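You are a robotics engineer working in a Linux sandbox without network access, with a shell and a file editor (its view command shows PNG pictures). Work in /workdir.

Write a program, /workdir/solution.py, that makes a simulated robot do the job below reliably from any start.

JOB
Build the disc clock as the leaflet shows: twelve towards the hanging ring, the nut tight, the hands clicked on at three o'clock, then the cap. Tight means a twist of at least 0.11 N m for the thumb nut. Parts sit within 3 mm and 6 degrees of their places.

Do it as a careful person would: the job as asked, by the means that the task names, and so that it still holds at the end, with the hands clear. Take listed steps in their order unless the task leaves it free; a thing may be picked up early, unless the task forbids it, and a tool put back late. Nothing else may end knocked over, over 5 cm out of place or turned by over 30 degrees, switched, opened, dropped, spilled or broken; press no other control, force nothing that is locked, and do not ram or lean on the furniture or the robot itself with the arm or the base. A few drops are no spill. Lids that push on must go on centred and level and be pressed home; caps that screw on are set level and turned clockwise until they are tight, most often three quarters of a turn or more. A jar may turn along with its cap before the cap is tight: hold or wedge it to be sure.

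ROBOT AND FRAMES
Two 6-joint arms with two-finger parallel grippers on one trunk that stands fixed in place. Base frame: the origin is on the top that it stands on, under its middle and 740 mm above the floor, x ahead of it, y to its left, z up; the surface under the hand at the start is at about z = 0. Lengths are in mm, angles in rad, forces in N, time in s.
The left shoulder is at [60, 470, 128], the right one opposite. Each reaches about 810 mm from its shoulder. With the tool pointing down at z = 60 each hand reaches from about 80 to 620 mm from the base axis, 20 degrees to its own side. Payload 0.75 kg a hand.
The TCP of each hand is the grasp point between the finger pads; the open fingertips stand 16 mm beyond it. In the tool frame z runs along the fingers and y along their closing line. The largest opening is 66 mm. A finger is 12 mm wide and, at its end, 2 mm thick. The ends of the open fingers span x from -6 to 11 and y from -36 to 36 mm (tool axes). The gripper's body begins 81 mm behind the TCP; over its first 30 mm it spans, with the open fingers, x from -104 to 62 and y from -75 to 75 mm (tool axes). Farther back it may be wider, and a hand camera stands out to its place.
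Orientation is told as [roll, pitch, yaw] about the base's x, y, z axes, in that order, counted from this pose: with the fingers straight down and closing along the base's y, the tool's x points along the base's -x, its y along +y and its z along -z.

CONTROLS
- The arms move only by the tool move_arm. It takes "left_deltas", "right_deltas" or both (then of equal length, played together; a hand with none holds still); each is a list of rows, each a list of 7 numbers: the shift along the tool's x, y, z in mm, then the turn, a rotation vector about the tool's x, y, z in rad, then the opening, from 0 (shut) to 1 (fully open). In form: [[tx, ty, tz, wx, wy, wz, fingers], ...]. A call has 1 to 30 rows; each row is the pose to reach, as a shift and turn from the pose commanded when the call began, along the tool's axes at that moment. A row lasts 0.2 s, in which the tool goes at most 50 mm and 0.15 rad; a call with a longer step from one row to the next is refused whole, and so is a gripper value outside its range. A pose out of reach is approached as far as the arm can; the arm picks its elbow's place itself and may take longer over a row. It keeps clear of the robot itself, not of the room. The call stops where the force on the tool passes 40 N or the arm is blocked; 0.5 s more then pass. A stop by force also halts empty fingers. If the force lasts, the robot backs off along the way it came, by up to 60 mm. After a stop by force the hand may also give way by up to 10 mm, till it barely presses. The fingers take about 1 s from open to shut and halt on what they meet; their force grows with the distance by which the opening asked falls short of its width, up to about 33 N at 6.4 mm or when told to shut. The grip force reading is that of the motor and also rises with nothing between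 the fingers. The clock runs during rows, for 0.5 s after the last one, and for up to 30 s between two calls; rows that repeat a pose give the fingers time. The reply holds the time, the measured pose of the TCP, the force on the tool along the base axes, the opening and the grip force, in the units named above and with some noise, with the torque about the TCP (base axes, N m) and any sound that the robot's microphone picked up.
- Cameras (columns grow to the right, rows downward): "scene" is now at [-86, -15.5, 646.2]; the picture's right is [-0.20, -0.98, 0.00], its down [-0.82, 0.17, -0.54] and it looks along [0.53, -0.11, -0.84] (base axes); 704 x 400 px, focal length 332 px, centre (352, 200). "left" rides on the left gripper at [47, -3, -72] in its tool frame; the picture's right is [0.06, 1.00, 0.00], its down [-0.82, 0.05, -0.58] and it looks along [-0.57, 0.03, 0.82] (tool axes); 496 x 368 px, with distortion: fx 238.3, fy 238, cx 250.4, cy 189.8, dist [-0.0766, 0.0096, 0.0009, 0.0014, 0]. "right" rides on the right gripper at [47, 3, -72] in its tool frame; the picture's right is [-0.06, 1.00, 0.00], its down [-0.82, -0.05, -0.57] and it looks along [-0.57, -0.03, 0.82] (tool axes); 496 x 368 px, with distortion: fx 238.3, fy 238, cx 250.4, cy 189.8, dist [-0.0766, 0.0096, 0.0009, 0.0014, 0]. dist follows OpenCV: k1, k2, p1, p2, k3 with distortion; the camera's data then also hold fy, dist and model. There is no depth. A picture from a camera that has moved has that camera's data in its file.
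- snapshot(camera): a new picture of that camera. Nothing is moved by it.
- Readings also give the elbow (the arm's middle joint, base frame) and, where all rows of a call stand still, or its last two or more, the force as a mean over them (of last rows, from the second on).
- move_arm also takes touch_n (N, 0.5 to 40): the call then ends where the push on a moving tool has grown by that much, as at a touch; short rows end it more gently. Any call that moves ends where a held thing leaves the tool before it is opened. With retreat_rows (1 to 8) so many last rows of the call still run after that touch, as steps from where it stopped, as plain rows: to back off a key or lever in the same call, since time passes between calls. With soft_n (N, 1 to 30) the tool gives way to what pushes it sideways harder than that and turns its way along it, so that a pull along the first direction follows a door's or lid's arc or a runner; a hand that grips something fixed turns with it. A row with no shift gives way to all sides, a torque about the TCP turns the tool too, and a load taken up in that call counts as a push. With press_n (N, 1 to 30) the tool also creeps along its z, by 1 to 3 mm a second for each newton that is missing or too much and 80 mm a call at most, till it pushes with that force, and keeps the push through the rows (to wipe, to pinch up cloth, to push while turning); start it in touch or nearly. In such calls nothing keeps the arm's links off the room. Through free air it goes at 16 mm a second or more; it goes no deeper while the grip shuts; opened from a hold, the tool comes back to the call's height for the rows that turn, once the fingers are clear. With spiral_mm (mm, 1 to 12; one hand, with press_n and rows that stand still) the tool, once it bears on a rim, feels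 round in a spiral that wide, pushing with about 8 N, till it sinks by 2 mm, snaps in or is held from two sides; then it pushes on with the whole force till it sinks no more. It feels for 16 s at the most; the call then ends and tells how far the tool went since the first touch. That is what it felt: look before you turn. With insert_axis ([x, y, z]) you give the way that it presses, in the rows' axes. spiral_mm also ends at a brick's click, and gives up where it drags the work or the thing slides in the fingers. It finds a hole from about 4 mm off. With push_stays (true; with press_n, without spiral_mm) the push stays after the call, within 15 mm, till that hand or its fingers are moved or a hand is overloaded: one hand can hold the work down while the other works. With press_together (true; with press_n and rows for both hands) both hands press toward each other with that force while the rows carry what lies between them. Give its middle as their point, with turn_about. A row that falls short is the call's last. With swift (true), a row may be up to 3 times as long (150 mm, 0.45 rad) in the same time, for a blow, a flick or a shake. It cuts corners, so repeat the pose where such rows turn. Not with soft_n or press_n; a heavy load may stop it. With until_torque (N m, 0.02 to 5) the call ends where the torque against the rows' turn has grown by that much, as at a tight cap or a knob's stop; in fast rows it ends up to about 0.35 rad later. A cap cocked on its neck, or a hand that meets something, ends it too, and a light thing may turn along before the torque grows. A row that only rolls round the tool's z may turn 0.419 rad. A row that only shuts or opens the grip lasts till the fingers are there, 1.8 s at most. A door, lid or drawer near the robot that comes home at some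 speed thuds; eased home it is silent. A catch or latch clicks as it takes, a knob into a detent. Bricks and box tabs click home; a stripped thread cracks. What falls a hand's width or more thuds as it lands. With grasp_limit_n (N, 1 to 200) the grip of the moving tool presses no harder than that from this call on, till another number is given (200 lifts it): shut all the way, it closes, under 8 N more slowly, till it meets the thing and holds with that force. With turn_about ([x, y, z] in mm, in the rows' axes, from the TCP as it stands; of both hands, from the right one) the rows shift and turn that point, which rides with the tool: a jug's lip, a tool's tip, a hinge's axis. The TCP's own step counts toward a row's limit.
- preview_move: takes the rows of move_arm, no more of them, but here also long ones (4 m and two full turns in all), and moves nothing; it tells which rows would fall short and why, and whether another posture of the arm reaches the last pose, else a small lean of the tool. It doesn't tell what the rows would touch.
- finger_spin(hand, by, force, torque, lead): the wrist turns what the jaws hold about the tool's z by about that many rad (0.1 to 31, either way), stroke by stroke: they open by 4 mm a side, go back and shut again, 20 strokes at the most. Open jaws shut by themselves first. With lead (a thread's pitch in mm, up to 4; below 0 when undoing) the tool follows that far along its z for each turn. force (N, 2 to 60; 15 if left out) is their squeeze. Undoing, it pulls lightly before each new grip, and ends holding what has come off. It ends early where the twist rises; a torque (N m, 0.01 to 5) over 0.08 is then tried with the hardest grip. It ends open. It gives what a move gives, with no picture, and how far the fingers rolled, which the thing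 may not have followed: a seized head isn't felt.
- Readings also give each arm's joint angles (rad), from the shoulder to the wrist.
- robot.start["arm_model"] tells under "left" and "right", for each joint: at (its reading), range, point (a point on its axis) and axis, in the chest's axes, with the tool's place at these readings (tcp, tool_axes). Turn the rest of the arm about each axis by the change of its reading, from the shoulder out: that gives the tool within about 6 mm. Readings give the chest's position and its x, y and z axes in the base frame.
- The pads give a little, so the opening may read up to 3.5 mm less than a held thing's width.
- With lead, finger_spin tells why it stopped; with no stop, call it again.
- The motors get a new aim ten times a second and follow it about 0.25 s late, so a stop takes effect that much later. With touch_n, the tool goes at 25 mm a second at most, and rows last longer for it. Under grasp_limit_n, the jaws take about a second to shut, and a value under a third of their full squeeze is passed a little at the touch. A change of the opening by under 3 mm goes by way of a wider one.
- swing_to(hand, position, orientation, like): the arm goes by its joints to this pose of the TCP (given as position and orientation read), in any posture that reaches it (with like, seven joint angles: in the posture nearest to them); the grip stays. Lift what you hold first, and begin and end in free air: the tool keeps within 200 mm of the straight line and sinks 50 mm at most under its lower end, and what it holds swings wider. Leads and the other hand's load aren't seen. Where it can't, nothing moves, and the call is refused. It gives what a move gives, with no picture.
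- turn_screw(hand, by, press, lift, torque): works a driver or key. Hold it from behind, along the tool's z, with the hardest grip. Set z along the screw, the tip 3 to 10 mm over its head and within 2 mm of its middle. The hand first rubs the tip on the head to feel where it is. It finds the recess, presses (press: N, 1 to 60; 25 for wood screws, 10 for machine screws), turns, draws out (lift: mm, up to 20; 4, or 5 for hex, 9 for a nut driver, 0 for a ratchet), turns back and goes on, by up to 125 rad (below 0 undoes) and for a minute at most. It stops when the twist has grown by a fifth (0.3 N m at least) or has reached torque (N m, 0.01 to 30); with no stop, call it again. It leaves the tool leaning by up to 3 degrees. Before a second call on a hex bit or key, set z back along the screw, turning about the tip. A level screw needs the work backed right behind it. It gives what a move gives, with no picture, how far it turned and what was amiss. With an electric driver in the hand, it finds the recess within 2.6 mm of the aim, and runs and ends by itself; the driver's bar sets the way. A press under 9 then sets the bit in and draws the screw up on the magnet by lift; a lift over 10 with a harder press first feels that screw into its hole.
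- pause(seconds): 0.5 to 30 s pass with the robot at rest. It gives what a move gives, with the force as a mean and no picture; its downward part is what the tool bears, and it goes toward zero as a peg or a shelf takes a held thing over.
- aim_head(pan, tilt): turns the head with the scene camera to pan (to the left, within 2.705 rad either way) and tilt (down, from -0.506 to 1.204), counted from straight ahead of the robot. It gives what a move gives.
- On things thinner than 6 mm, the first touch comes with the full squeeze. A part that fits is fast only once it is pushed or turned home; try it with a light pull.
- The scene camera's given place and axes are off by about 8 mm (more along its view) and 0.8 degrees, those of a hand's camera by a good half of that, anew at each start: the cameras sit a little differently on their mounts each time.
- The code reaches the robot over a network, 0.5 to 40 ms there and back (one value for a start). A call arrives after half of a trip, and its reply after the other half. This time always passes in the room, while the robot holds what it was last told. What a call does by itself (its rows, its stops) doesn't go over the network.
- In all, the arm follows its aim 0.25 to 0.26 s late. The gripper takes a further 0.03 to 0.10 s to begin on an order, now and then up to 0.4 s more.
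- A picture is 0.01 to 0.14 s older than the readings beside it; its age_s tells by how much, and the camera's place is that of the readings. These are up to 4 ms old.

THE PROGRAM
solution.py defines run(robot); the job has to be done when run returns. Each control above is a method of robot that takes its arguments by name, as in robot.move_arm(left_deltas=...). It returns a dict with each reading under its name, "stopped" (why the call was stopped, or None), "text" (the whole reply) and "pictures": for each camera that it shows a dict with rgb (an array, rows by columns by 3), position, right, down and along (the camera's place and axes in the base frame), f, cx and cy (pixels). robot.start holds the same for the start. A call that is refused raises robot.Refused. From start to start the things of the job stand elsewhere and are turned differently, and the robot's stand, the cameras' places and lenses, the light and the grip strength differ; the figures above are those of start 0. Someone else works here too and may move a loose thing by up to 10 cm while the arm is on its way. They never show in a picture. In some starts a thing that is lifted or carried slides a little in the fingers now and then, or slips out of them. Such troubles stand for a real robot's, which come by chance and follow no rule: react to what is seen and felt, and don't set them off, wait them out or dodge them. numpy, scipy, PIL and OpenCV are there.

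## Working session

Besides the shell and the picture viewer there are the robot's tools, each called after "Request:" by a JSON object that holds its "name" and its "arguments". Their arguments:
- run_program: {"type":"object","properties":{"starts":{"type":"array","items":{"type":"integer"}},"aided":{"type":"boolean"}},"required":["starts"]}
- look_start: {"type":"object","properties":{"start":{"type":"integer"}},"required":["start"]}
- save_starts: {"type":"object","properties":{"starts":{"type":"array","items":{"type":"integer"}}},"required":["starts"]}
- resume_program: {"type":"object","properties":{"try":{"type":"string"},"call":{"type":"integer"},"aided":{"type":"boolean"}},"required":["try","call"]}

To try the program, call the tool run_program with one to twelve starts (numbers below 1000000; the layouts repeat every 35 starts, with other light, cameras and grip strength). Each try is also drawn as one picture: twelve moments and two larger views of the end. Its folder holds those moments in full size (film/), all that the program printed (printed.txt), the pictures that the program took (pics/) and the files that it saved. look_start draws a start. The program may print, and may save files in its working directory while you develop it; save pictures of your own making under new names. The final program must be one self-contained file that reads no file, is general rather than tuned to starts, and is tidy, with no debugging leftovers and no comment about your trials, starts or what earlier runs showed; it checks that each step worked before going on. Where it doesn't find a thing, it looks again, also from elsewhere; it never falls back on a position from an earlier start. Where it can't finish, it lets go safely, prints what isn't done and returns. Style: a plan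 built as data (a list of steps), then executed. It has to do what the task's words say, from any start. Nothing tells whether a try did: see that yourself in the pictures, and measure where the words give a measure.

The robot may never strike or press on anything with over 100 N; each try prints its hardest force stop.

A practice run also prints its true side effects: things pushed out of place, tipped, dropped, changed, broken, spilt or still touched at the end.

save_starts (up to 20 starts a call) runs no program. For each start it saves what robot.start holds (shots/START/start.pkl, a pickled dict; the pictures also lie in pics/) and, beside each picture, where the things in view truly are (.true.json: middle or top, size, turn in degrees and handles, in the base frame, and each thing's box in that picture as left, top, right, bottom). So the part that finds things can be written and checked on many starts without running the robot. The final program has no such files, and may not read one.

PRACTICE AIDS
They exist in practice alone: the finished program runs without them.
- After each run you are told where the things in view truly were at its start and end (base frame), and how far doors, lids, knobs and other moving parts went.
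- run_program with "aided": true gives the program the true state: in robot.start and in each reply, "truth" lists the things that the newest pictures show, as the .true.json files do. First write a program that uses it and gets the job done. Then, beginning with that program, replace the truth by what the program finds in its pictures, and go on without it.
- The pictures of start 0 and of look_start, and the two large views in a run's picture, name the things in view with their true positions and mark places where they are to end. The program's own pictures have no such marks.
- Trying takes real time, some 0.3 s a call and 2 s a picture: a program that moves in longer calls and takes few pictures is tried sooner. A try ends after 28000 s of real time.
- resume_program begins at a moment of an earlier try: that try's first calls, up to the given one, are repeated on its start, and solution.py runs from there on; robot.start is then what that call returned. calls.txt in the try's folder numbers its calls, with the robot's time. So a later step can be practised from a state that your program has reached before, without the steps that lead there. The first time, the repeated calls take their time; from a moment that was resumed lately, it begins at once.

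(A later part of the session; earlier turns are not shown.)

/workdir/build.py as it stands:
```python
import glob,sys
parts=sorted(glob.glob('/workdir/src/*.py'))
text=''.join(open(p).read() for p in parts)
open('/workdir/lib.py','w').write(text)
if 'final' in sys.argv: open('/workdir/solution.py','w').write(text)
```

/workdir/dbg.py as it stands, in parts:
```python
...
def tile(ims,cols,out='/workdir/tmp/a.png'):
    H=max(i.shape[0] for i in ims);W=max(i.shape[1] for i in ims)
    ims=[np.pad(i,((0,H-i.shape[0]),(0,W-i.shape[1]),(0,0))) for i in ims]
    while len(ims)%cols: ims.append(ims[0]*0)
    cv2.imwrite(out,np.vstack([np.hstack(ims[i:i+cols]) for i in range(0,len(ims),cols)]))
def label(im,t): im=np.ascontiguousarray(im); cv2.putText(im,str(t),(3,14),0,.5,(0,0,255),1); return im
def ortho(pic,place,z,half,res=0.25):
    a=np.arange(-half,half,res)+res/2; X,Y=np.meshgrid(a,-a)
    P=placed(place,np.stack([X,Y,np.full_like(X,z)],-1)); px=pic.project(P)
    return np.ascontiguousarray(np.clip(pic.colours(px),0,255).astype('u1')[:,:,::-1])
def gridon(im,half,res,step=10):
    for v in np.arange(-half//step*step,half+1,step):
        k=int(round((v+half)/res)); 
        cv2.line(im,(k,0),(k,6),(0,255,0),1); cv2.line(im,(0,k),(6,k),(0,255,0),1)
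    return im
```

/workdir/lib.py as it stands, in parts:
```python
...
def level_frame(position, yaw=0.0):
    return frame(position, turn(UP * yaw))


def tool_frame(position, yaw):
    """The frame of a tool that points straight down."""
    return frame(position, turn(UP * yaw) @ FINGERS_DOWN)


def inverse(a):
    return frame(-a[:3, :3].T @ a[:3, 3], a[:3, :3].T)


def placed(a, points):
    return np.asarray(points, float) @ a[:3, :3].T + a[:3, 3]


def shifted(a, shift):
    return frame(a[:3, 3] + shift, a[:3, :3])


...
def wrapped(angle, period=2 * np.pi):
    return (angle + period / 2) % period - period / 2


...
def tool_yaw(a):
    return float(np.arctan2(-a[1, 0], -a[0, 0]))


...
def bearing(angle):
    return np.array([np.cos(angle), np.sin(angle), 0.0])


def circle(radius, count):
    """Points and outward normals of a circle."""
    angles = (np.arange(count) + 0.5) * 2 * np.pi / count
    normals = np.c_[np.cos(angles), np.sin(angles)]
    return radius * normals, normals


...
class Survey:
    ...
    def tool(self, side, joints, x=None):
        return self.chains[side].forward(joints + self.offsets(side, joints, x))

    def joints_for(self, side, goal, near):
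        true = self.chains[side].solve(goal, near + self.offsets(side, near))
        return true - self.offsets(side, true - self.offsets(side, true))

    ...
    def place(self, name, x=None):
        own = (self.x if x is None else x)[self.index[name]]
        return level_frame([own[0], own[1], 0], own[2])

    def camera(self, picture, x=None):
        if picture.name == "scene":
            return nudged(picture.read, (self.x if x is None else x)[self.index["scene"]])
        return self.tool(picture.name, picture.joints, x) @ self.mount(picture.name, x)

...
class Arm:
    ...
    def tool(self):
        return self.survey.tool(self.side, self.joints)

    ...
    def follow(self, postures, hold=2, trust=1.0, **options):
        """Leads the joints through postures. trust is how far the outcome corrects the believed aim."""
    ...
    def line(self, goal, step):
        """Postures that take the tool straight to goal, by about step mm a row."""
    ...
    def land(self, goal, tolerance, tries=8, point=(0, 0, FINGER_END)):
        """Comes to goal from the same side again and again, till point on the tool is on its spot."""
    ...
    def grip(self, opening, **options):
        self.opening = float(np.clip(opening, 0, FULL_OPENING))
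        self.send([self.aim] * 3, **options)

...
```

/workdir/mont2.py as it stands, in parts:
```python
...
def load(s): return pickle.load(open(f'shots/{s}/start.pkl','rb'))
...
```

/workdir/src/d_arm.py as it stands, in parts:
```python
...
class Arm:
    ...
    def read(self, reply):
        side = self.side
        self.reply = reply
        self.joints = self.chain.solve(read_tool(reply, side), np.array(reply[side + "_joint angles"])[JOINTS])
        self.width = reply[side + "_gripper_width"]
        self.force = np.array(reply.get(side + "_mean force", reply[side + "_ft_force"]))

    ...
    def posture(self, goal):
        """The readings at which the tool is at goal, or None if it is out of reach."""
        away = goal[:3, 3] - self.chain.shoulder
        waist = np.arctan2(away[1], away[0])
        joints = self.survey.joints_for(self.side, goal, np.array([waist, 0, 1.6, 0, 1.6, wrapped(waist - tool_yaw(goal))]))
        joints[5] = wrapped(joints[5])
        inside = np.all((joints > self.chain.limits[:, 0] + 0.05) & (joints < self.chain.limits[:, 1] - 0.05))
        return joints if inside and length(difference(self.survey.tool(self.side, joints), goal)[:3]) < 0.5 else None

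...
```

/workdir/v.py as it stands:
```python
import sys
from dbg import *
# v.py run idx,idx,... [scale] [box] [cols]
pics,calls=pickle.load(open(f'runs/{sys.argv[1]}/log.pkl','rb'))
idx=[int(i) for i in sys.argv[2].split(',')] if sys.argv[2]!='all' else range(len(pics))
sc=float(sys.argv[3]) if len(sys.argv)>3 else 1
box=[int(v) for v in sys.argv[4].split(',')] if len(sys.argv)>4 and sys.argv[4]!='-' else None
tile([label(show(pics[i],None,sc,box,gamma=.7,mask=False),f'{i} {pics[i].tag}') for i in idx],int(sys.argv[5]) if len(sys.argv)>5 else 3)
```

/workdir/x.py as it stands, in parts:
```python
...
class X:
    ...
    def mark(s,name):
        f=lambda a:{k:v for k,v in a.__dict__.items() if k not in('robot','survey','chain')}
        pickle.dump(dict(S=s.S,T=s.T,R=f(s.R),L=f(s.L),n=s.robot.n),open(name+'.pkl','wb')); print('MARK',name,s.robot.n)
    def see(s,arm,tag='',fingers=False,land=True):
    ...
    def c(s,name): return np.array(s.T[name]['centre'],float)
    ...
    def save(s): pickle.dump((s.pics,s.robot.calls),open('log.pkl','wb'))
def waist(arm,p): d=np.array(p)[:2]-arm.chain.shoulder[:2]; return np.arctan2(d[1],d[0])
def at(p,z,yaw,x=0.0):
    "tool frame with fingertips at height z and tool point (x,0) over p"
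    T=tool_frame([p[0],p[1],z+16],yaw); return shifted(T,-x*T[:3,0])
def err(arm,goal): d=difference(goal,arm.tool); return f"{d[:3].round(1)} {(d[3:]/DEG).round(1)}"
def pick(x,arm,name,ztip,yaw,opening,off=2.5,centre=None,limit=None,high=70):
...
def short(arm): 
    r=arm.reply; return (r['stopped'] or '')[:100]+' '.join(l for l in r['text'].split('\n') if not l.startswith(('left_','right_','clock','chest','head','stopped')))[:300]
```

View /workdir/tmp/a.png

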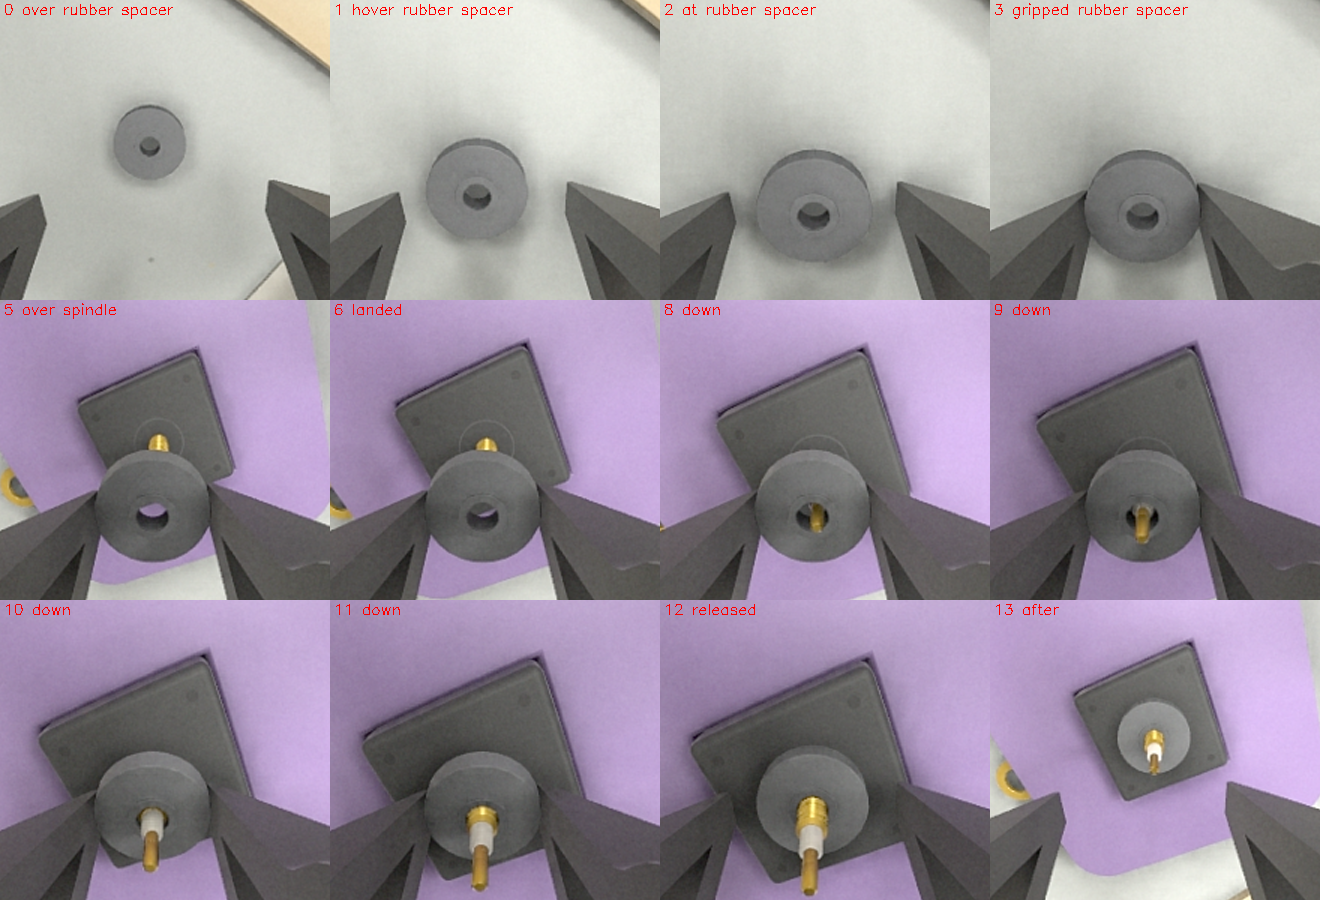

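```bash
cd /workdir
python3 - <<'E'
p='src/d_arm.py'; t=open(p).read()
t=t.replace("""        joints = self.survey.joints_for(self.side, goal, np.array([waist, 0, 1.6, 0, 1.6, wrapped(waist - tool_yaw(goal))]))
""","""        sense = np.sign(self.chain.axes[0, 2])
        near = np.array([sense * waist, 0, 1.6, 0, 1.6, sense * wrapped(waist - tool_yaw(goal))])
        joints = self.survey.joints_for(self.side, goal, near)
""")
open(p,'w').write(t)
E
python3 build.py; grep -o '"handles[^]]*]' shots/0/pics/000_scene.true.json | head -3; python3 - <<'E'
from x import *
SV=pickle.load(open('tmp/sv.pkl','rb')); ims=[]
L,MV,st=pickle.load(open('runs/006_start4/log.pkl','rb')); T={t['name']:t for t in st['truth']}; t=T['painted dial']
pl=level_frame([*t['centre'][:2],0],np.radians(t['yaw']))
for i,z in ((45,33),(46,33),(47,33),(45,41),(46,41),(47,41)):
    pic=SV[4][i][1]; im=gridon(ortho(pic,pl,z,70,0.25),70,.25)
    for r in(60,50,6): cv2.circle(im,(280,280),r*4,(0,255,0),1)
    ims.append(label(im,f'{i} z{z} eye{placed(inverse(pl),pic.camera[:3,3]).round()}'))
tile(ims,3)
E
```

```text
(no output)
```

View /workdir/tmp/a.png

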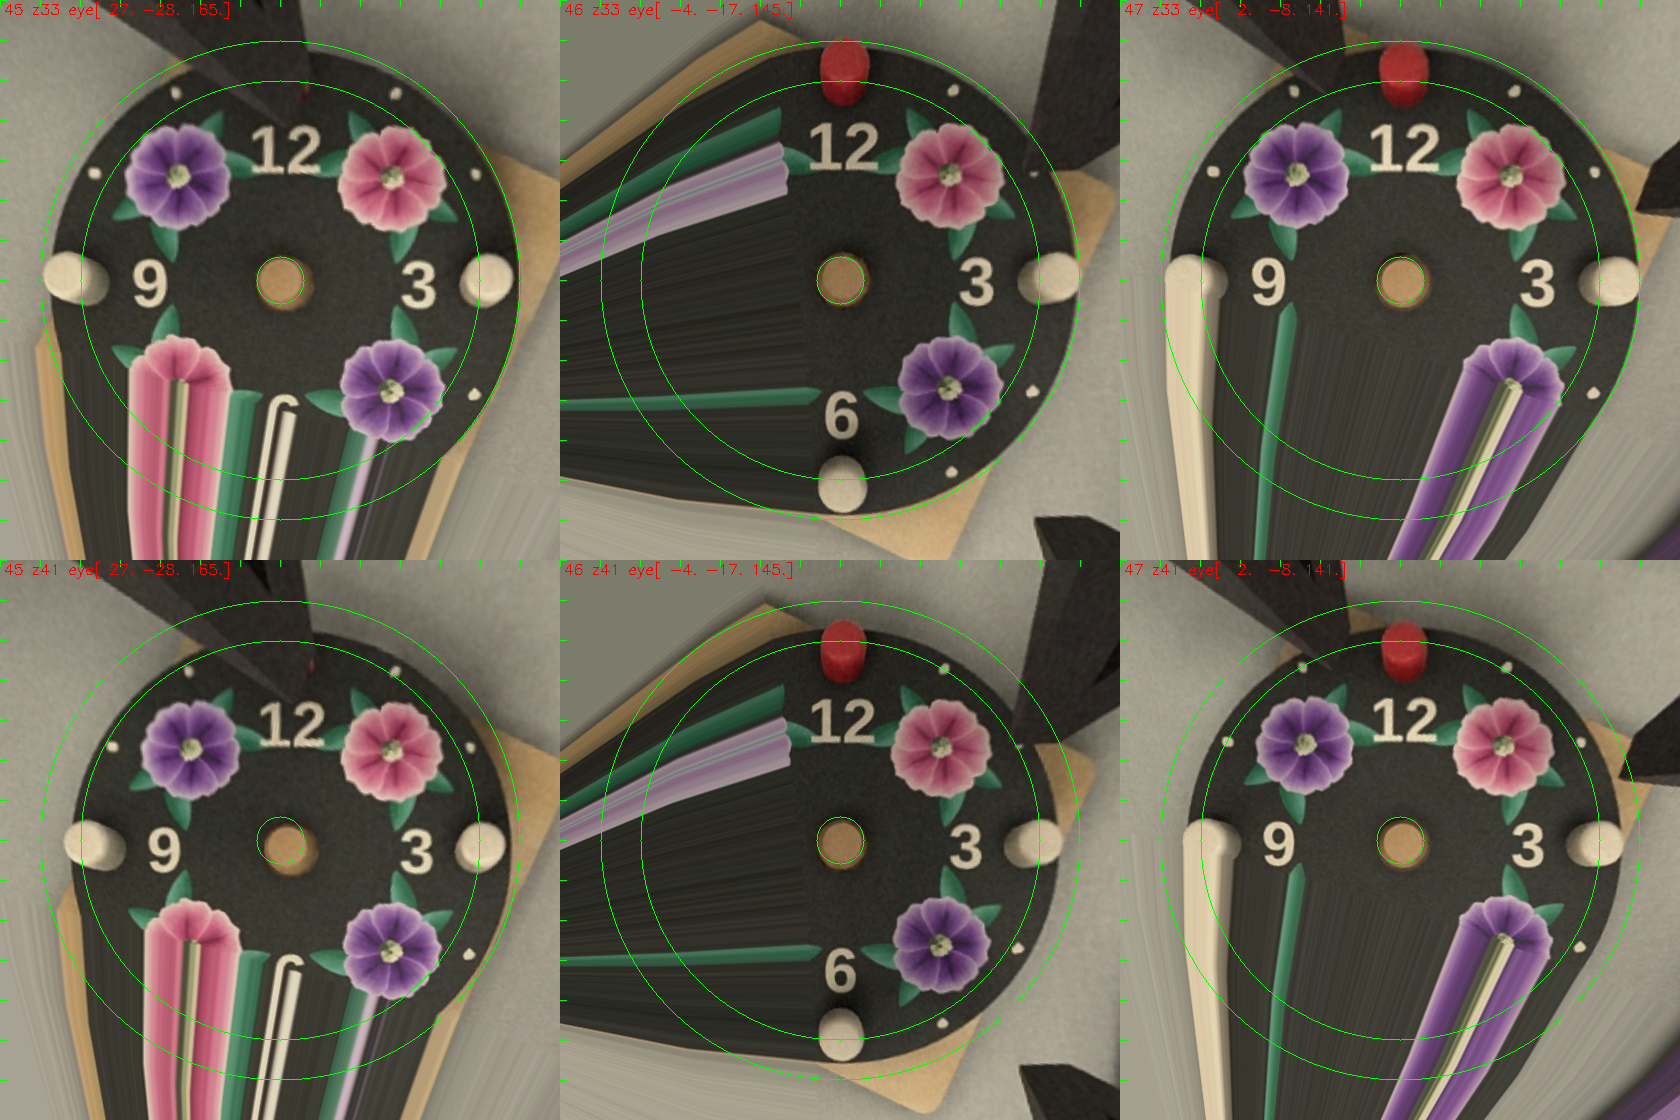

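```bash
cd /workdir && cat > solution.py <<'E'
import sys; sys.path.insert(0,'/workdir')
from x import *
def run(robot):
    x=X(robot,'/workdir/runs/011_start8/b.pkl')
    try: work(x)
    finally: x.save()
def work(x):
    R,L,S=x.R,x.L,x.S
    p=S.place('plaque')[:3,3]
    R.go(at([250,-200],130,.5))
    d=x.c('painted dial'); L.go(at(d,110,waist(L,d))); x.see(L,'over dial',True)
    L.go(at(p,110,waist(L,p))); x.see(L,'over plaque'); L.go(at(p,110,waist(L,p)+1.2)); x.see(L,'over plaque')
    L.go(at(d,70,0)); x.see(L,'over dial'); print(x.t('painted dial'))
    twelve=np.radians(x.T['painted dial']['yaw'])+np.pi/2
    a=twelve+np.pi/2   # stud at 9
    stud=d+50*bearing(a); yaw=a-np.pi/2; w=waist(L,stud); yaw=w+wrapped(yaw-w,np.pi)
    L.go(at(stud,70,yaw,2.5)); L.grip(26); x.see(L,'over stud')
    g=at(stud,50,yaw,2.5); L.go(g,8); x.see(L,'hover stud'); g=at(stud,34.5,yaw,2.5); L.go(g,4); print(err(L,g)); x.see(L,'at stud')
    L.grip(0); print(L.width,L.reply['left_grasp_force'],err(L,g),L.force); x.see(L,'gripped'); print(x.t('painted dial'))
    L.go(shifted(g,UP*15),3); x.see(L,'lifted'); print(x.t('painted dial'),L.force)
    L.go(shifted(g,UP*65),12); x.see(L,'lifted'); print(x.t('painted dial'),L.force)
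    D=level_frame(x.c('painted dial'),np.radians(x.T['painted dial']['yaw'])+np.pi/2); held=inverse(L.tool)@D; print(held[:3,3])
    P=S.place('plaque'); g=shifted(P,UP*105)@inverse(held); g=tool_frame(g[:3,3],tool_yaw(g)); L.go(g,20); x.see(L,'over spindle'); print(x.t('painted dial'))
    D=level_frame(x.c('painted dial'),np.radians(x.T['painted dial']['yaw'])+np.pi/2); held=inverse(L.tool)@D; print(held[:3,3])
    P=S.place('plaque'); g=shifted(P,UP*84)@inverse(held); g=tool_frame(g[:3,3],tool_yaw(g)); L.go(g,8);  x.see(L,'hover'); print(x.t('painted dial'),err(L,g))
    x.mark('a')
    for k in range(4):
        g=shifted(g,-UP*10); st=L.follow(L.line(g,3)); x.see(L,'down',land=False); print(err(L,g),L.force,x.t('painted dial'),short(L)[60:])
    L.grip(26); x.see(L,'released'); print(x.t('painted dial'),x.t('clock movement'),short(L)[60:])
    L.go(shifted(g,UP*60),10); x.see(L,'after'); L.go(at([280,300],150,0))
    x.mark('b')
    s=x.c('brass washer')
    held=pick(x,R,'brass washer',14,waist(R,s),40)
    w=waist(R,p); R.go(at(p,100,w,held[0])); x.see(R,'over spindle'); held=placed(inverse(R.tool),x.c('brass washer')); print(held)
    p=S.place('plaque')[:3,3]
    g=at(p,73+1,w,held[0]); R.go(shifted(g,UP*6),8); print('land',R.land(g,.5)); x.see(R,'landed'); print(x.t('brass washer'),x.t('clock movement'))
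    x.mark('c')
    for k in range(4):
        g=shifted(g,-UP*7.5); st=R.follow(R.line(g,3)); x.see(R,'down',land=False); print(err(R,g),R.force,x.t('brass washer'),short(R)[60:])
    R.grip(40); x.see(R,'released'); print(x.t('brass washer'),x.t('clock movement'),short(R)[60:])
    R.go(at(p,100,w),10); x.see(R,'after')
    x.mark('d')
E
```

```text
(no output)
```

Request:
{"name": "resume_program", "arguments": {"try": "011_start8", "call": 37, "aided": true}}

```text
start 8: the program ran to its end; ended at 148 s after 73 calls; force stops 0; side effects: none; picture: runs/012_start8/film.png
truly, at the start (base frame, mm): clock plaque middle [181.0, 34.0, 10.0], turned -84.0 degrees; rubber spacer middle [367.0, -266.0, 5.0], turned 79.0 degrees; painted dial middle [139.0, 235.0, 35.0], turned -38.0 degrees; brass washer middle [273.0, -260.0, 18.0], turned -90.0 degrees; clock movement middle [281.0, -113.0, 40.0], turned -108.0 degrees; thumb nut middle [188.0, -267.0, 14.0], turned 28.0 degrees; hour hand middle [138.0, -194.0, 21.0], turned -90.0 degrees; minute hand middle [147.0, -125.0, 21.0], turned -90.0 degrees; centre cap middle [203.0, -161.0, 15.0], turned -122.0 degrees; clock leaflet middle [438.0, 40.0, 133.0], turned -90.0 degrees; clock parts board middle [198.0, -185.0, 12.0], turned -90.0 degrees; dial rest middle [139.0, 235.0, 18.0], turned -63.0 degrees
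truly, at the end (base frame, mm): clock plaque middle [180.0, 34.0, 10.0], turned -84.0 degrees; painted dial middle [171.0, 34.0, 35.0], turned -85.0 degrees; brass washer middle [171.0, 32.0, 31.0], turned -57.0 degrees; clock movement middle [171.0, 33.0, 43.0], turned -84.0 degrees; thumb nut middle [188.0, -267.0, 14.0], turned 28.0 degrees; hour hand middle [138.0, -194.0, 21.0], turned -90.0 degrees; minute hand middle [147.0, -125.0, 21.0], turned -90.0 degrees; dial rest middle [140.0, 234.0, 18.0], turned -63.0 degrees; clock parts board middle [198.0, -185.0, 12.0], turned -90.0 degrees; clock leaflet middle [438.0, 40.0, 133.0], turned -90.0 degrees
dial [139.0, 235.0, 35.0] y-38.0 t0 [30.0, 41.0]
[ 0.7 -0.7  0.9] [ 0.3 -0.2 -0.1]
9.6 24.7 [ 0.4 -0.7  0.2] [ 0.1 -0.2 -0.2] [-0.45 -0.2   3.05]
dial [141.0, 234.0, 36.0] y-37.0 t0 [30.0, 41.0]
dial [141.0, 233.0, 53.0] y-38.0 t1 [45.0, 60.0] [ 0.46 -0.16 -2.07]
dial [141.0, 235.0, 101.0] y-38.0 t1 [95.0, 107.0] [ 0.06 -0.08 -1.94]
[ 3.3  52.11 15.06]
missing ['plaque'] over spindle
dial [173.0, 35.0, 101.0] y-83.0 t1 [95.0, 107.0]
[ 4.57 51.67 15.53]
dial [172.0, 32.0, 82.0] y-84.0 t0 [77.0, 88.0] [ 1.3 -0.7 -1.9] [ 0.1  0.  -0.1]
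MARK a 95
[0.8 0.5 0.6] [0.1 0.  0.3] [ 0.52 -0.44  1.17] dial [172.0, 33.0, 75.0] y-84.0 t0 [69.0, 81.0] 12]
[ 0.7 -1.4  0. ] [-0.2 -0.2  0.1] [ 0.62 -0.35  0.6 ] dial [172.0, 31.0, 64.0] y-84.0 t1 [58.0, 70.0] 12]
[0.2 0.4 0.4] [-0.3 -0.2  0. ] [ 0.19 -0.74  1.21] dial [172.0, 33.0, 55.0] y-84.0 t1 [49.0, 61.0] 12]
[0.1 0.3 0.4] [ 0.3 -0.1 -0.1] [-0.14 -0.65  1.31] dial [171.0, 33.0, 44.0] y-84.0 t0 [39.0, 50.0] 12]
dial [171.0, 34.0, 36.0] y-84.0 t0 [30.0, 41.0] movement [171.0, 33.0, 44.0] y-83.0 t0 [13.0, 74.0] 12]
MARK b 109
brass washer down [-0.4  0.2 -0.9] [-0.1  0.2  0.1] grip 24.1 24.8 [-0.5  0.  -1.5] [-0.1  0.2  0.1]
washer [273.0, -260.0, 18.0] y-90.0 t0 [17.0, 19.0] -> washer [273.0, -260.0, 105.0] y-90.0 t1 [104.0, 106.0] held [ 2.1  -0.7  10.86]
[ 3.39  0.32 10.04]
land [-0.1   0.27  0.6 ]
washer [172.0, 34.0, 80.0] y-57.0 t1 [79.0, 81.0] movement [171.0, 33.0, 44.0] y-83.0 t0 [13.0, 74.0]
MARK c 130
[-0.5 -0.4 -2.1] [-0.  -0.1 -0. ] [-0.15  0.78  1.09] washer [172.0, 33.0, 70.0] y-57.0 t1 [69.0, 71.0] 967]
[-0.3  0.4  0.9] [ 0.1 -0.1 -0.1] [-0.17  0.15  1.16] washer [172.0, 34.0, 66.0] y-57.0 t1 [65.0, 67.0] 967]
[-0.2  0.5  1.3] [ 0.1 -0.  -0.1] [-0.18  0.41  1.34] washer [172.0, 34.0, 59.0] y-57.0 t1 [58.0, 60.0] 967]
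[-0.4  0.1  1.6] [ 0.1 -0.  -0.1] [-0.79  0.39  3.52] washer [172.0, 33.0, 51.0] y-57.0 t1 [50.0, 52.0] 967] heard: snap
washer [171.0, 32.0, 31.0] y-57.0 t0 [30.0, 32.0] movement [171.0, 33.0, 43.0] y-84.0 t0 [12.0, 73.0] 967]
MARK d 142
```

```bash
cd /workdir && head -5 runs/011_start8/calls.txt | cut -c1-150; sed -n '30,40p;66,76p' runs/011_start8/calls.txt | cut -c1-100
```

```text
1 2.1 s move_arm
2 2.2 s snapshot
3 5.8 s move_arm
4 5.8 s snapshot
5 8.4 s move_arm
30 40.8 s snapshot
31 43.2 s move_arm
32 43.2 s snapshot
33 45.8 s move_arm
34 49.1 s move_arm
35 51.5 s move_arm
36 51.5 s snapshot
37 52.9 s move_arm
38 55.0 s move_arm
39 55.0 s snapshot
40 56.8 s move_arm
66 90.3 s move_arm
67 90.3 s snapshot
68 92.7 s move_arm
69 92.8 s snapshot
70 95.6 s move_arm
71 99.1 s move_arm
72 99.1 s snapshot
73 101.8 s move_arm
74 101.8 s snapshot
```

```bash
cd /workdir
python3 - <<'E'
t=open('solution.py').read()
t=t.replace("stud,34.5","stud,33")
t+='''    s=x.c('thumb nut'); w=waist(R,s); yaw=w+wrapped(np.radians(x.T['thumb nut']['yaw'])-w,np.pi/6)
    held=pick(x,R,'thumb nut',11,yaw,40,off=0)
    w=waist(R,p); R.go(at(p,100,w,held[0])); x.see(R,'over spindle'); held=placed(inverse(R.tool),x.c('thumb nut')); print(held)
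    p=S.place('plaque')[:3,3]
    g=at(p,73+4,w,held[0]); R.go(shifted(g,UP*6),8); print('land',R.land(g,.5)); x.see(R,'landed'); print(x.t('thumb nut'),x.t('clock movement'))
    x.mark('e')
    for k in range(4):
        g=shifted(g,-UP*7); st=R.follow(R.line(g,3)); x.see(R,'down',land=False); print(err(R,g),R.force,x.t('thumb nut'),short(R)[60:])
    x.mark('f')
'''
open('solution.py','w').write(t)
E
```

```text
(no output)
```

Request:
{"name": "resume_program", "arguments": {"try": "011_start8", "call": 69, "aided": true}}

```text
start 8: the program ran to its end; ended at 230 s after 105 calls; force stops 0; side effects: ck nut is still touched; picture: runs/013_start8/film.png
truly, at the start (base frame, mm): clock plaque middle [181.0, 34.0, 10.0], turned -84.0 degrees; rubber spacer middle [367.0, -266.0, 5.0], turned 79.0 degrees; painted dial middle [139.0, 235.0, 35.0], turned -38.0 degrees; brass washer middle [273.0, -260.0, 18.0], turned -90.0 degrees; clock movement middle [281.0, -113.0, 40.0], turned -108.0 degrees; thumb nut middle [188.0, -267.0, 14.0], turned 28.0 degrees; hour hand middle [138.0, -194.0, 21.0], turned -90.0 degrees; minute hand middle [147.0, -125.0, 21.0], turned -90.0 degrees; centre cap middle [203.0, -161.0, 15.0], turned -122.0 degrees; clock leaflet middle [438.0, 40.0, 133.0], turned -90.0 degrees; clock parts board middle [198.0, -185.0, 12.0], turned -90.0 degrees; dial rest middle [139.0, 235.0, 18.0], turned -63.0 degrees
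truly, at the end (base frame, mm): clock plaque middle [180.0, 33.0, 10.0], turned -84.0 degrees; rubber spacer middle [171.0, 32.0, 34.0], turned 125.0 degrees; painted dial middle [172.0, 34.0, 43.0], turned -84.0 degrees; brass washer middle [171.0, 31.0, 40.0], turned -56.0 degrees; clock movement middle [171.0, 32.0, 43.0], turned -83.0 degrees; thumb nut middle [172.0, 34.0, 55.0], turned 47.0 degrees; hour hand middle [138.0, -194.0, 21.0], turned -90.0 degrees; minute hand middle [147.0, -125.0, 21.0], turned -90.0 degrees; dial rest middle [141.0, 234.0, 18.0], turned -63.0 degrees; clock parts board middle [198.0, -185.0, 12.0], turned -90.0 degrees; clock leaflet middle [438.0, 40.0, 133.0], turned -90.0 degrees
[ 0.8  -0.27 -2.12]
[ 2.87 52.56 12.03]
missing ['plaque'] over spindle
dial [174.0, 34.0, 98.0] y-84.0 t0 [92.0, 104.0]
[ 4.79 52.9  13.33]
dial [174.0, 33.0, 85.0] y-84.0 t0 [80.0, 91.0] [ 2.1 -0.4  0.8] [ 0.  -0.2 -0.1]
MARK a 95
[ 1.4 -0.2 -0. ] [-0.  -0.2  0.4] [ 0.44 -0.35  1.17] dial [173.0, 34.0, 74.0] y-84.0 t0 [69.0, 80.0] 12]
[-0.3  0.  -0.8] [ 0.1 -0.2  0.2] [ 0.38 -0.26  1.24] dial [171.0, 34.0, 63.0] y-84.0 t0 [58.0, 69.0] 12]
[ 0.3 -0.4 -0.4] [-0. -0.  0.] [-0.1  -0.86  0.96] dial [172.0, 33.0, 54.0] y-84.0 t0 [48.0, 59.0] 12]
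[0.3 0.3 1.1] [-0.3 -0.1 -0. ] [ 0.22 -0.62  0.96] dial [172.0, 34.0, 45.0] y-84.0 t0 [40.0, 51.0] 12]
dial [172.0, 34.0, 43.0] y-84.0 t3 [34.0, 52.0] movement [171.0, 32.0, 43.0] y-83.0 t0 [12.0, 73.0] 12]
MARK b 109
brass washer down [0.2 1.  0.3] [0.  0.4 0. ] grip 24.1 25.2 [ 0.5  1.1 -0. ] [0.2 0.2 0.2]
washer [273.0, -260.0, 18.0] y-90.0 t0 [17.0, 19.0] -> washer [272.0, -261.0, 102.0] y-90.0 t0 [102.0, 103.0] held [ 2.7  -0.5  12.63]
[ 4.52  0.01 12.12]
land [ 1.48 -1.16  1.13]
washer [174.0, 32.0, 79.0] y-57.0 t1 [78.0, 80.0] movement [171.0, 32.0, 43.0] y-83.0 t0 [12.0, 73.0]
MARK c 133
[ 1.4 -0.8 -1.8] [ 0.2 -0.1  0.1] [ 0.21 -0.1   1.21] washer [174.0, 32.0, 69.0] y-57.0 t1 [68.0, 70.0] 967]
[ 1.3 -0.2  2.7] [ 0.2 -0.1  0.1] [ 0.37 -0.19  1.26] washer [173.0, 33.0, 65.0] y-57.0 t1 [64.0, 66.0] 967]
[-0.5  0.6  0.1] [-0.1 -0.  -0.1] [ 0.59 -0.06  1.14] washer [171.0, 34.0, 55.0] y-57.0 t1 [54.0, 56.0] 967]
[-0.9  0.3  2.7] [ 0. -0. -0.] [0.01 0.25 5.67] washer [171.0, 33.0, 51.0] y-56.0 t13 [46.0, 55.0] 967]
washer [171.0, 32.0, 49.0] y-51.0 t32 [38.0, 59.0] movement [171.0, 32.0, 43.0] y-83.0 t0 [12.0, 73.0] 967]
MARK d 145
thumb nut down [0.2 1.3 0.9] [ 0.3 -0.1 -0. ] grip 22.9 25.0 [-0.2  0.3  0.1] [ 0.1  0.1 -0.1]
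nut [188.0, -267.0, 14.0] y28.0 t0 [9.0, 18.0] -> nut [188.0, -267.0, 102.0] y28.0 t0 [97.0, 107.0] held [ 0.48 -0.8  13.79]
[ 1.4   0.26 13.68]
land [ 0.13  0.48 -0.38]
nut [172.0, 33.0, 79.0] y47.0 t0 [74.0, 83.0] movement [171.0, 32.0, 43.0] y-83.0 t0 [12.0, 73.0]
MARK e 166
[ 0.7 -0.3 -2.3] [-0.4 -0.1 -0.1] [0.4  0.71 0.94] nut [173.0, 33.0, 70.0] y47.0 t1 [65.0, 75.0] 967]
[-0.8 -0.7 -2.4] [-0.1  0.1 -0.1] [0.91 3.59 0.17] nut [171.0, 32.0, 63.0] y47.0 t0 [58.0, 68.0] 967]
[-0.2  0.6 -1.1] [ 0.1 -0.1 -0. ] [-0.37 -0.97  1.39] nut [172.0, 34.0, 58.0] y47.0 t0 [53.0, 62.0] 967]
[-0.2  0.6  4. ] [-0.1 -0.1 -0.2] [-0.64 -2.76  7.41] nut [172.0, 34.0, 55.0] y47.0 t1 [51.0, 60.0] 967]
MARK f 174
```

```bash
cd /workdir
python3 v.py 013_start8 7,8,10,11,15,17,24,29,31,38,42 1.0 - 4; python3 -c "
import pickle,sys;sys.path.insert(0,'.')
from dbg import *
p,c=pickle.load(open('runs/013_start8/log.pkl','rb'));print([(i,q.tag) for i,q in enumerate(p)])"
```

```text
[(0, 'over dial'), (1, 'over plaque'), (2, 'over plaque'), (3, 'over dial'), (4, 'over stud'), (5, 'hover stud'), (6, 'at stud'), (7, 'gripped'), (8, 'lifted'), (9, 'lifted'), (10, 'over spindle'), (11, 'hover'), (12, 'down'), (13, 'down'), (14, 'down'), (15, 'down'), (16, 'released'), (17, 'after'), (18, 'over brass washer'), (19, 'hover brass washer'), (20, 'at brass washer'), (21, 'gripped brass washer'), (22, 'lifted brass washer'), (23, 'over spindle'), (24, 'landed'), (25, 'down'), (26, 'down'), (27, 'down'), (28, 'down'), (29, 'released'), (30, 'after'), (31, 'over thumb nut'), (32, 'hover thumb nut'), (33, 'at thumb nut'), (34, 'gripped thumb nut'), (35, 'lifted thumb nut'), (36, 'over spindle'), (37, 'landed'), (38, 'down'), (39, 'down'), (40, 'down'), (41, 'down')]Traceback (most recent call last):
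  File "/workdir/v.py", line 8, in <module>
    tile([label(show(pics[i],None,sc,box,gamma=.7,mask=False),f'{i} {pics[i].tag}') for i in idx],int(sys.argv[5]) if len(sys.argv)>5 else 3)
                     ~~~~^^^
IndexError: list index out of range
```

View /workdir/tmp/a.png

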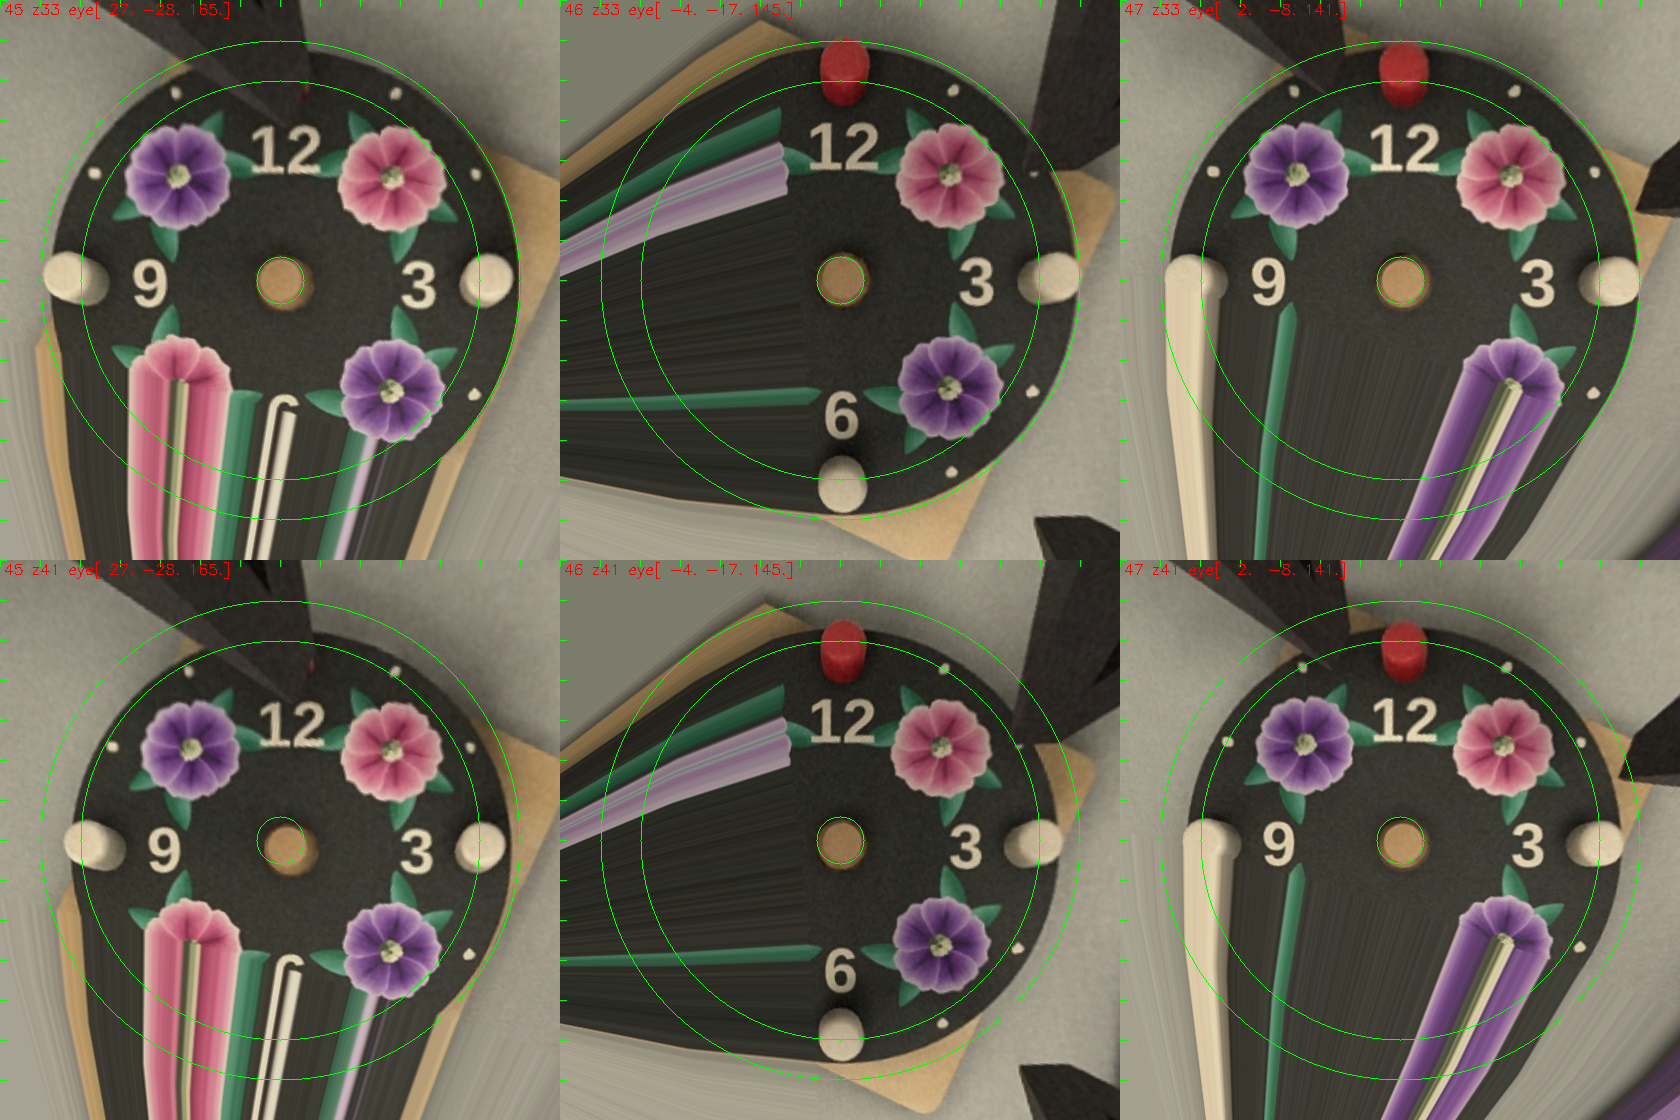

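```bash
cd /workdir && python3 v.py 013_start8 7,11,15,17,24,29,30,37,41 1.0 0,0,496,290 3
```

```text
(no output)
```

View /workdir/tmp/a.png

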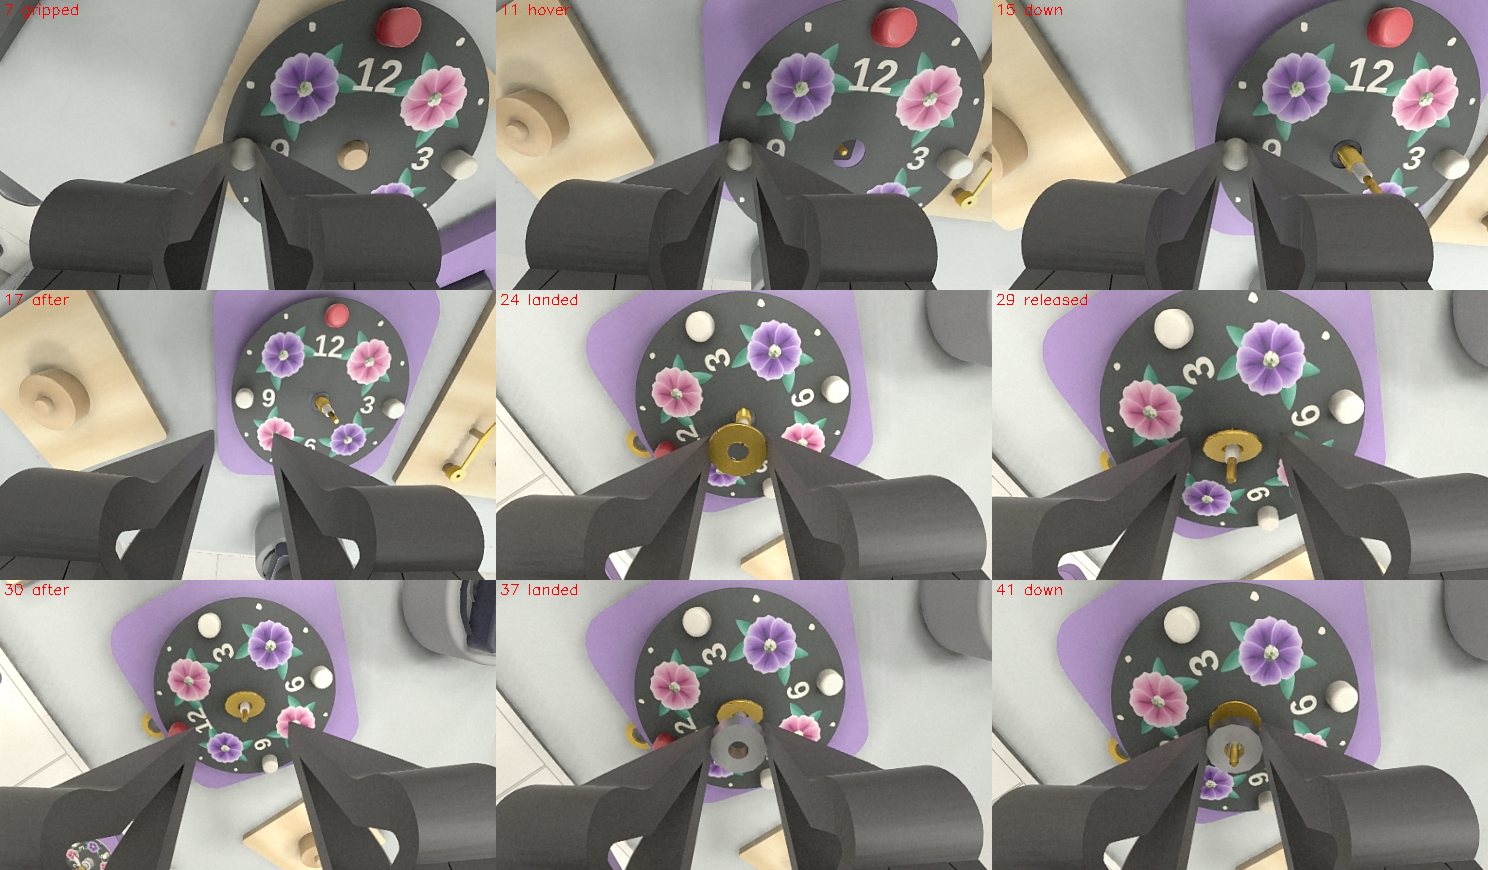

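```bash
cd /workdir && cat >> x.py <<'E'
def short(arm): 
    r=arm.reply; return (r['stopped'] or '')[:100]+' '.join(l for l in r['text'].split('\n') if not l.startswith(('left_','right_','clock','chest','head','stopped','left joints','right joints')))[:400]
def spin(x,arm,**k):
    arm.read(x.robot.finger_spin(hand=arm.side,**k)); arm.aim=arm.joints+arm.sag(arm.joints); arm.opening=arm.width
E
cat > solution.py <<'E'
import sys; sys.path.insert(0,'/workdir')
from x import *
def run(robot):
    x=X(robot,'/workdir/runs/013_start8/f.pkl')
    try: work(x)
    finally: x.save()
def work(x):
    R,L,S=x.R,x.L,x.S
    p=S.place('plaque')[:3,3]
    for k in range(4):
        spin(x,R,by=6.3 if k==0 else 20,lead=1.0,torque=.15); x.see(R,'spun',land=False)
        print(short(R)); print(R.reply['clock'],R.tool[:3,3],R.width,R.force,R.reply['right_ft_torque'],x.t('thumb nut'),x.t('painted dial'),x.t('clock plaque'),x.t('brass washer'))
        x.mark('abcd'[k])
E
```

```text
(no output)
```

Request:
{"name": "resume_program", "arguments": {"try": "013_start8", "call": 174, "aided": true}}

```text
start 8: the program ran to its end; ended at 486 s after 8 calls; force stops 0; side effects: none; picture: runs/014_start8/film.png
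truly, at the start (base frame, mm): clock plaque middle [181.0, 34.0, 10.0], turned -84.0 degrees; rubber spacer middle [367.0, -266.0, 5.0], turned 79.0 degrees; painted dial middle [139.0, 235.0, 35.0], turned -38.0 degrees; brass washer middle [273.0, -260.0, 18.0], turned -90.0 degrees; clock movement middle [281.0, -113.0, 40.0], turned -108.0 degrees; thumb nut middle [188.0, -267.0, 14.0], turned 28.0 degrees; hour hand middle [138.0, -194.0, 21.0], turned -90.0 degrees; minute hand middle [147.0, -125.0, 21.0], turned -90.0 degrees; centre cap middle [203.0, -161.0, 15.0], turned -122.0 degrees; clock leaflet middle [438.0, 40.0, 133.0], turned -90.0 degrees; clock parts board middle [198.0, -185.0, 12.0], turned -90.0 degrees; dial rest middle [139.0, 235.0, 18.0], turned -63.0 degrees
truly, at the end (base frame, mm): clock plaque middle [154.0, 45.0, 10.0], turned 45.0 degrees; painted dial middle [160.0, 36.0, 43.0], turned 19.0 degrees; brass washer middle [161.0, 39.0, 40.0], turned -18.0 degrees; clock movement middle [160.0, 38.0, 43.0], turned 45.0 degrees; thumb nut middle [160.0, 38.0, 45.0], turned 83.0 degrees; hour hand middle [138.0, -194.0, 21.0], turned -90.0 degrees; minute hand middle [147.0, -125.0, 21.0], turned -90.0 degrees; centre cap middle [203.0, -161.0, 15.0], turned -122.0 degrees; dial rest middle [141.0, 234.0, 18.0], turned -63.0 degrees; clock parts board middle [198.0, -185.0, 12.0], turned -90.0 degrees; clock leaflet middle [438.0, 40.0, 133.0], turned -90.0 degrees
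fingers rolled: 4.154 strokes: 4
294.6 [176.67  35.39  60.4 ] 65.9 [0.52 2.13 0.11] [0.03, 0.01, -0.01] nut [172.0, 33.0, 51.0] y140.0 t0 [46.0, 55.0] dial [174.0, 33.0, 43.0] y-159.0 t3 [34.0, 53.0] plaque [181.0, 34.0, 10.0] y-84.0 t0 [0.0, 20.0] washer [172.0, 33.0, 40.0] y-112.0 t3 [38.0, 42.0]
MARK a 176
fingers rolled: 10.996 strokes: 8
357.3 [167.22  40.79  59.81] 36.6 [-0.77 -3.88 -0.17] [-0.02, -0.04, 0.04] nut [167.0, 39.0, 49.0] y-116.0 t0 [45.0, 54.0] dial [171.0, 37.0, 43.0] y110.0 t3 [33.0, 54.0] plaque [163.0, 31.0, 10.0] y152.0 t0 [0.0, 20.0] washer [167.0, 39.0, 40.0] y72.0 t3 [38.0, 42.0]
MARK b 178
fingers rolled: 15.708 strokes: 6
428.4 [166.79  41.08  65.05] 55.9 [ 0.19  0.   -0.24] [-0.05, 0.02, 0.03] nut [166.0, 41.0, 46.0] y68.0 t0 [42.0, 51.0] dial [169.0, 39.0, 43.0] y96.0 t3 [33.0, 54.0] plaque [160.0, 35.0, 10.0] y139.0 t0 [0.0, 20.0] washer [166.0, 41.0, 40.0] y59.0 t3 [38.0, 42.0]
MARK c 180
the twist at the wrist rose to the torque asked forfingers rolled: 5.794 strokes: 4
486.2 [165.48  38.37  64.89] 65.9 [-0.24 -1.   -0.09] [0.05, 0.02, 0.01] nut [160.0, 38.0, 45.0] y83.0 t0 [41.0, 50.0] dial [160.0, 36.0, 43.0] y19.0 t0 [38.0, 49.0] plaque [154.0, 45.0, 10.0] y45.0 t0 [0.0, 20.0] washer [161.0, 39.0, 40.0] y-18.0 t0 [39.0, 41.0]
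MARK d 182
```

```bash
cd /workdir
ls runs/014_start8/film | head -20; python3 -c "
import cv2
im=cv2.imread('runs/014_start8/film.png');print(im.shape)"
```

```text
00_93s.png
01_105s.png
02_119s.png
03_126s.png
04_145s.png
05_163s.png
06_183s.png
07_205s.png
08_229s.png
09_295s.png
10_428s.png
11_486s.png
(1000, 1280, 3)
```

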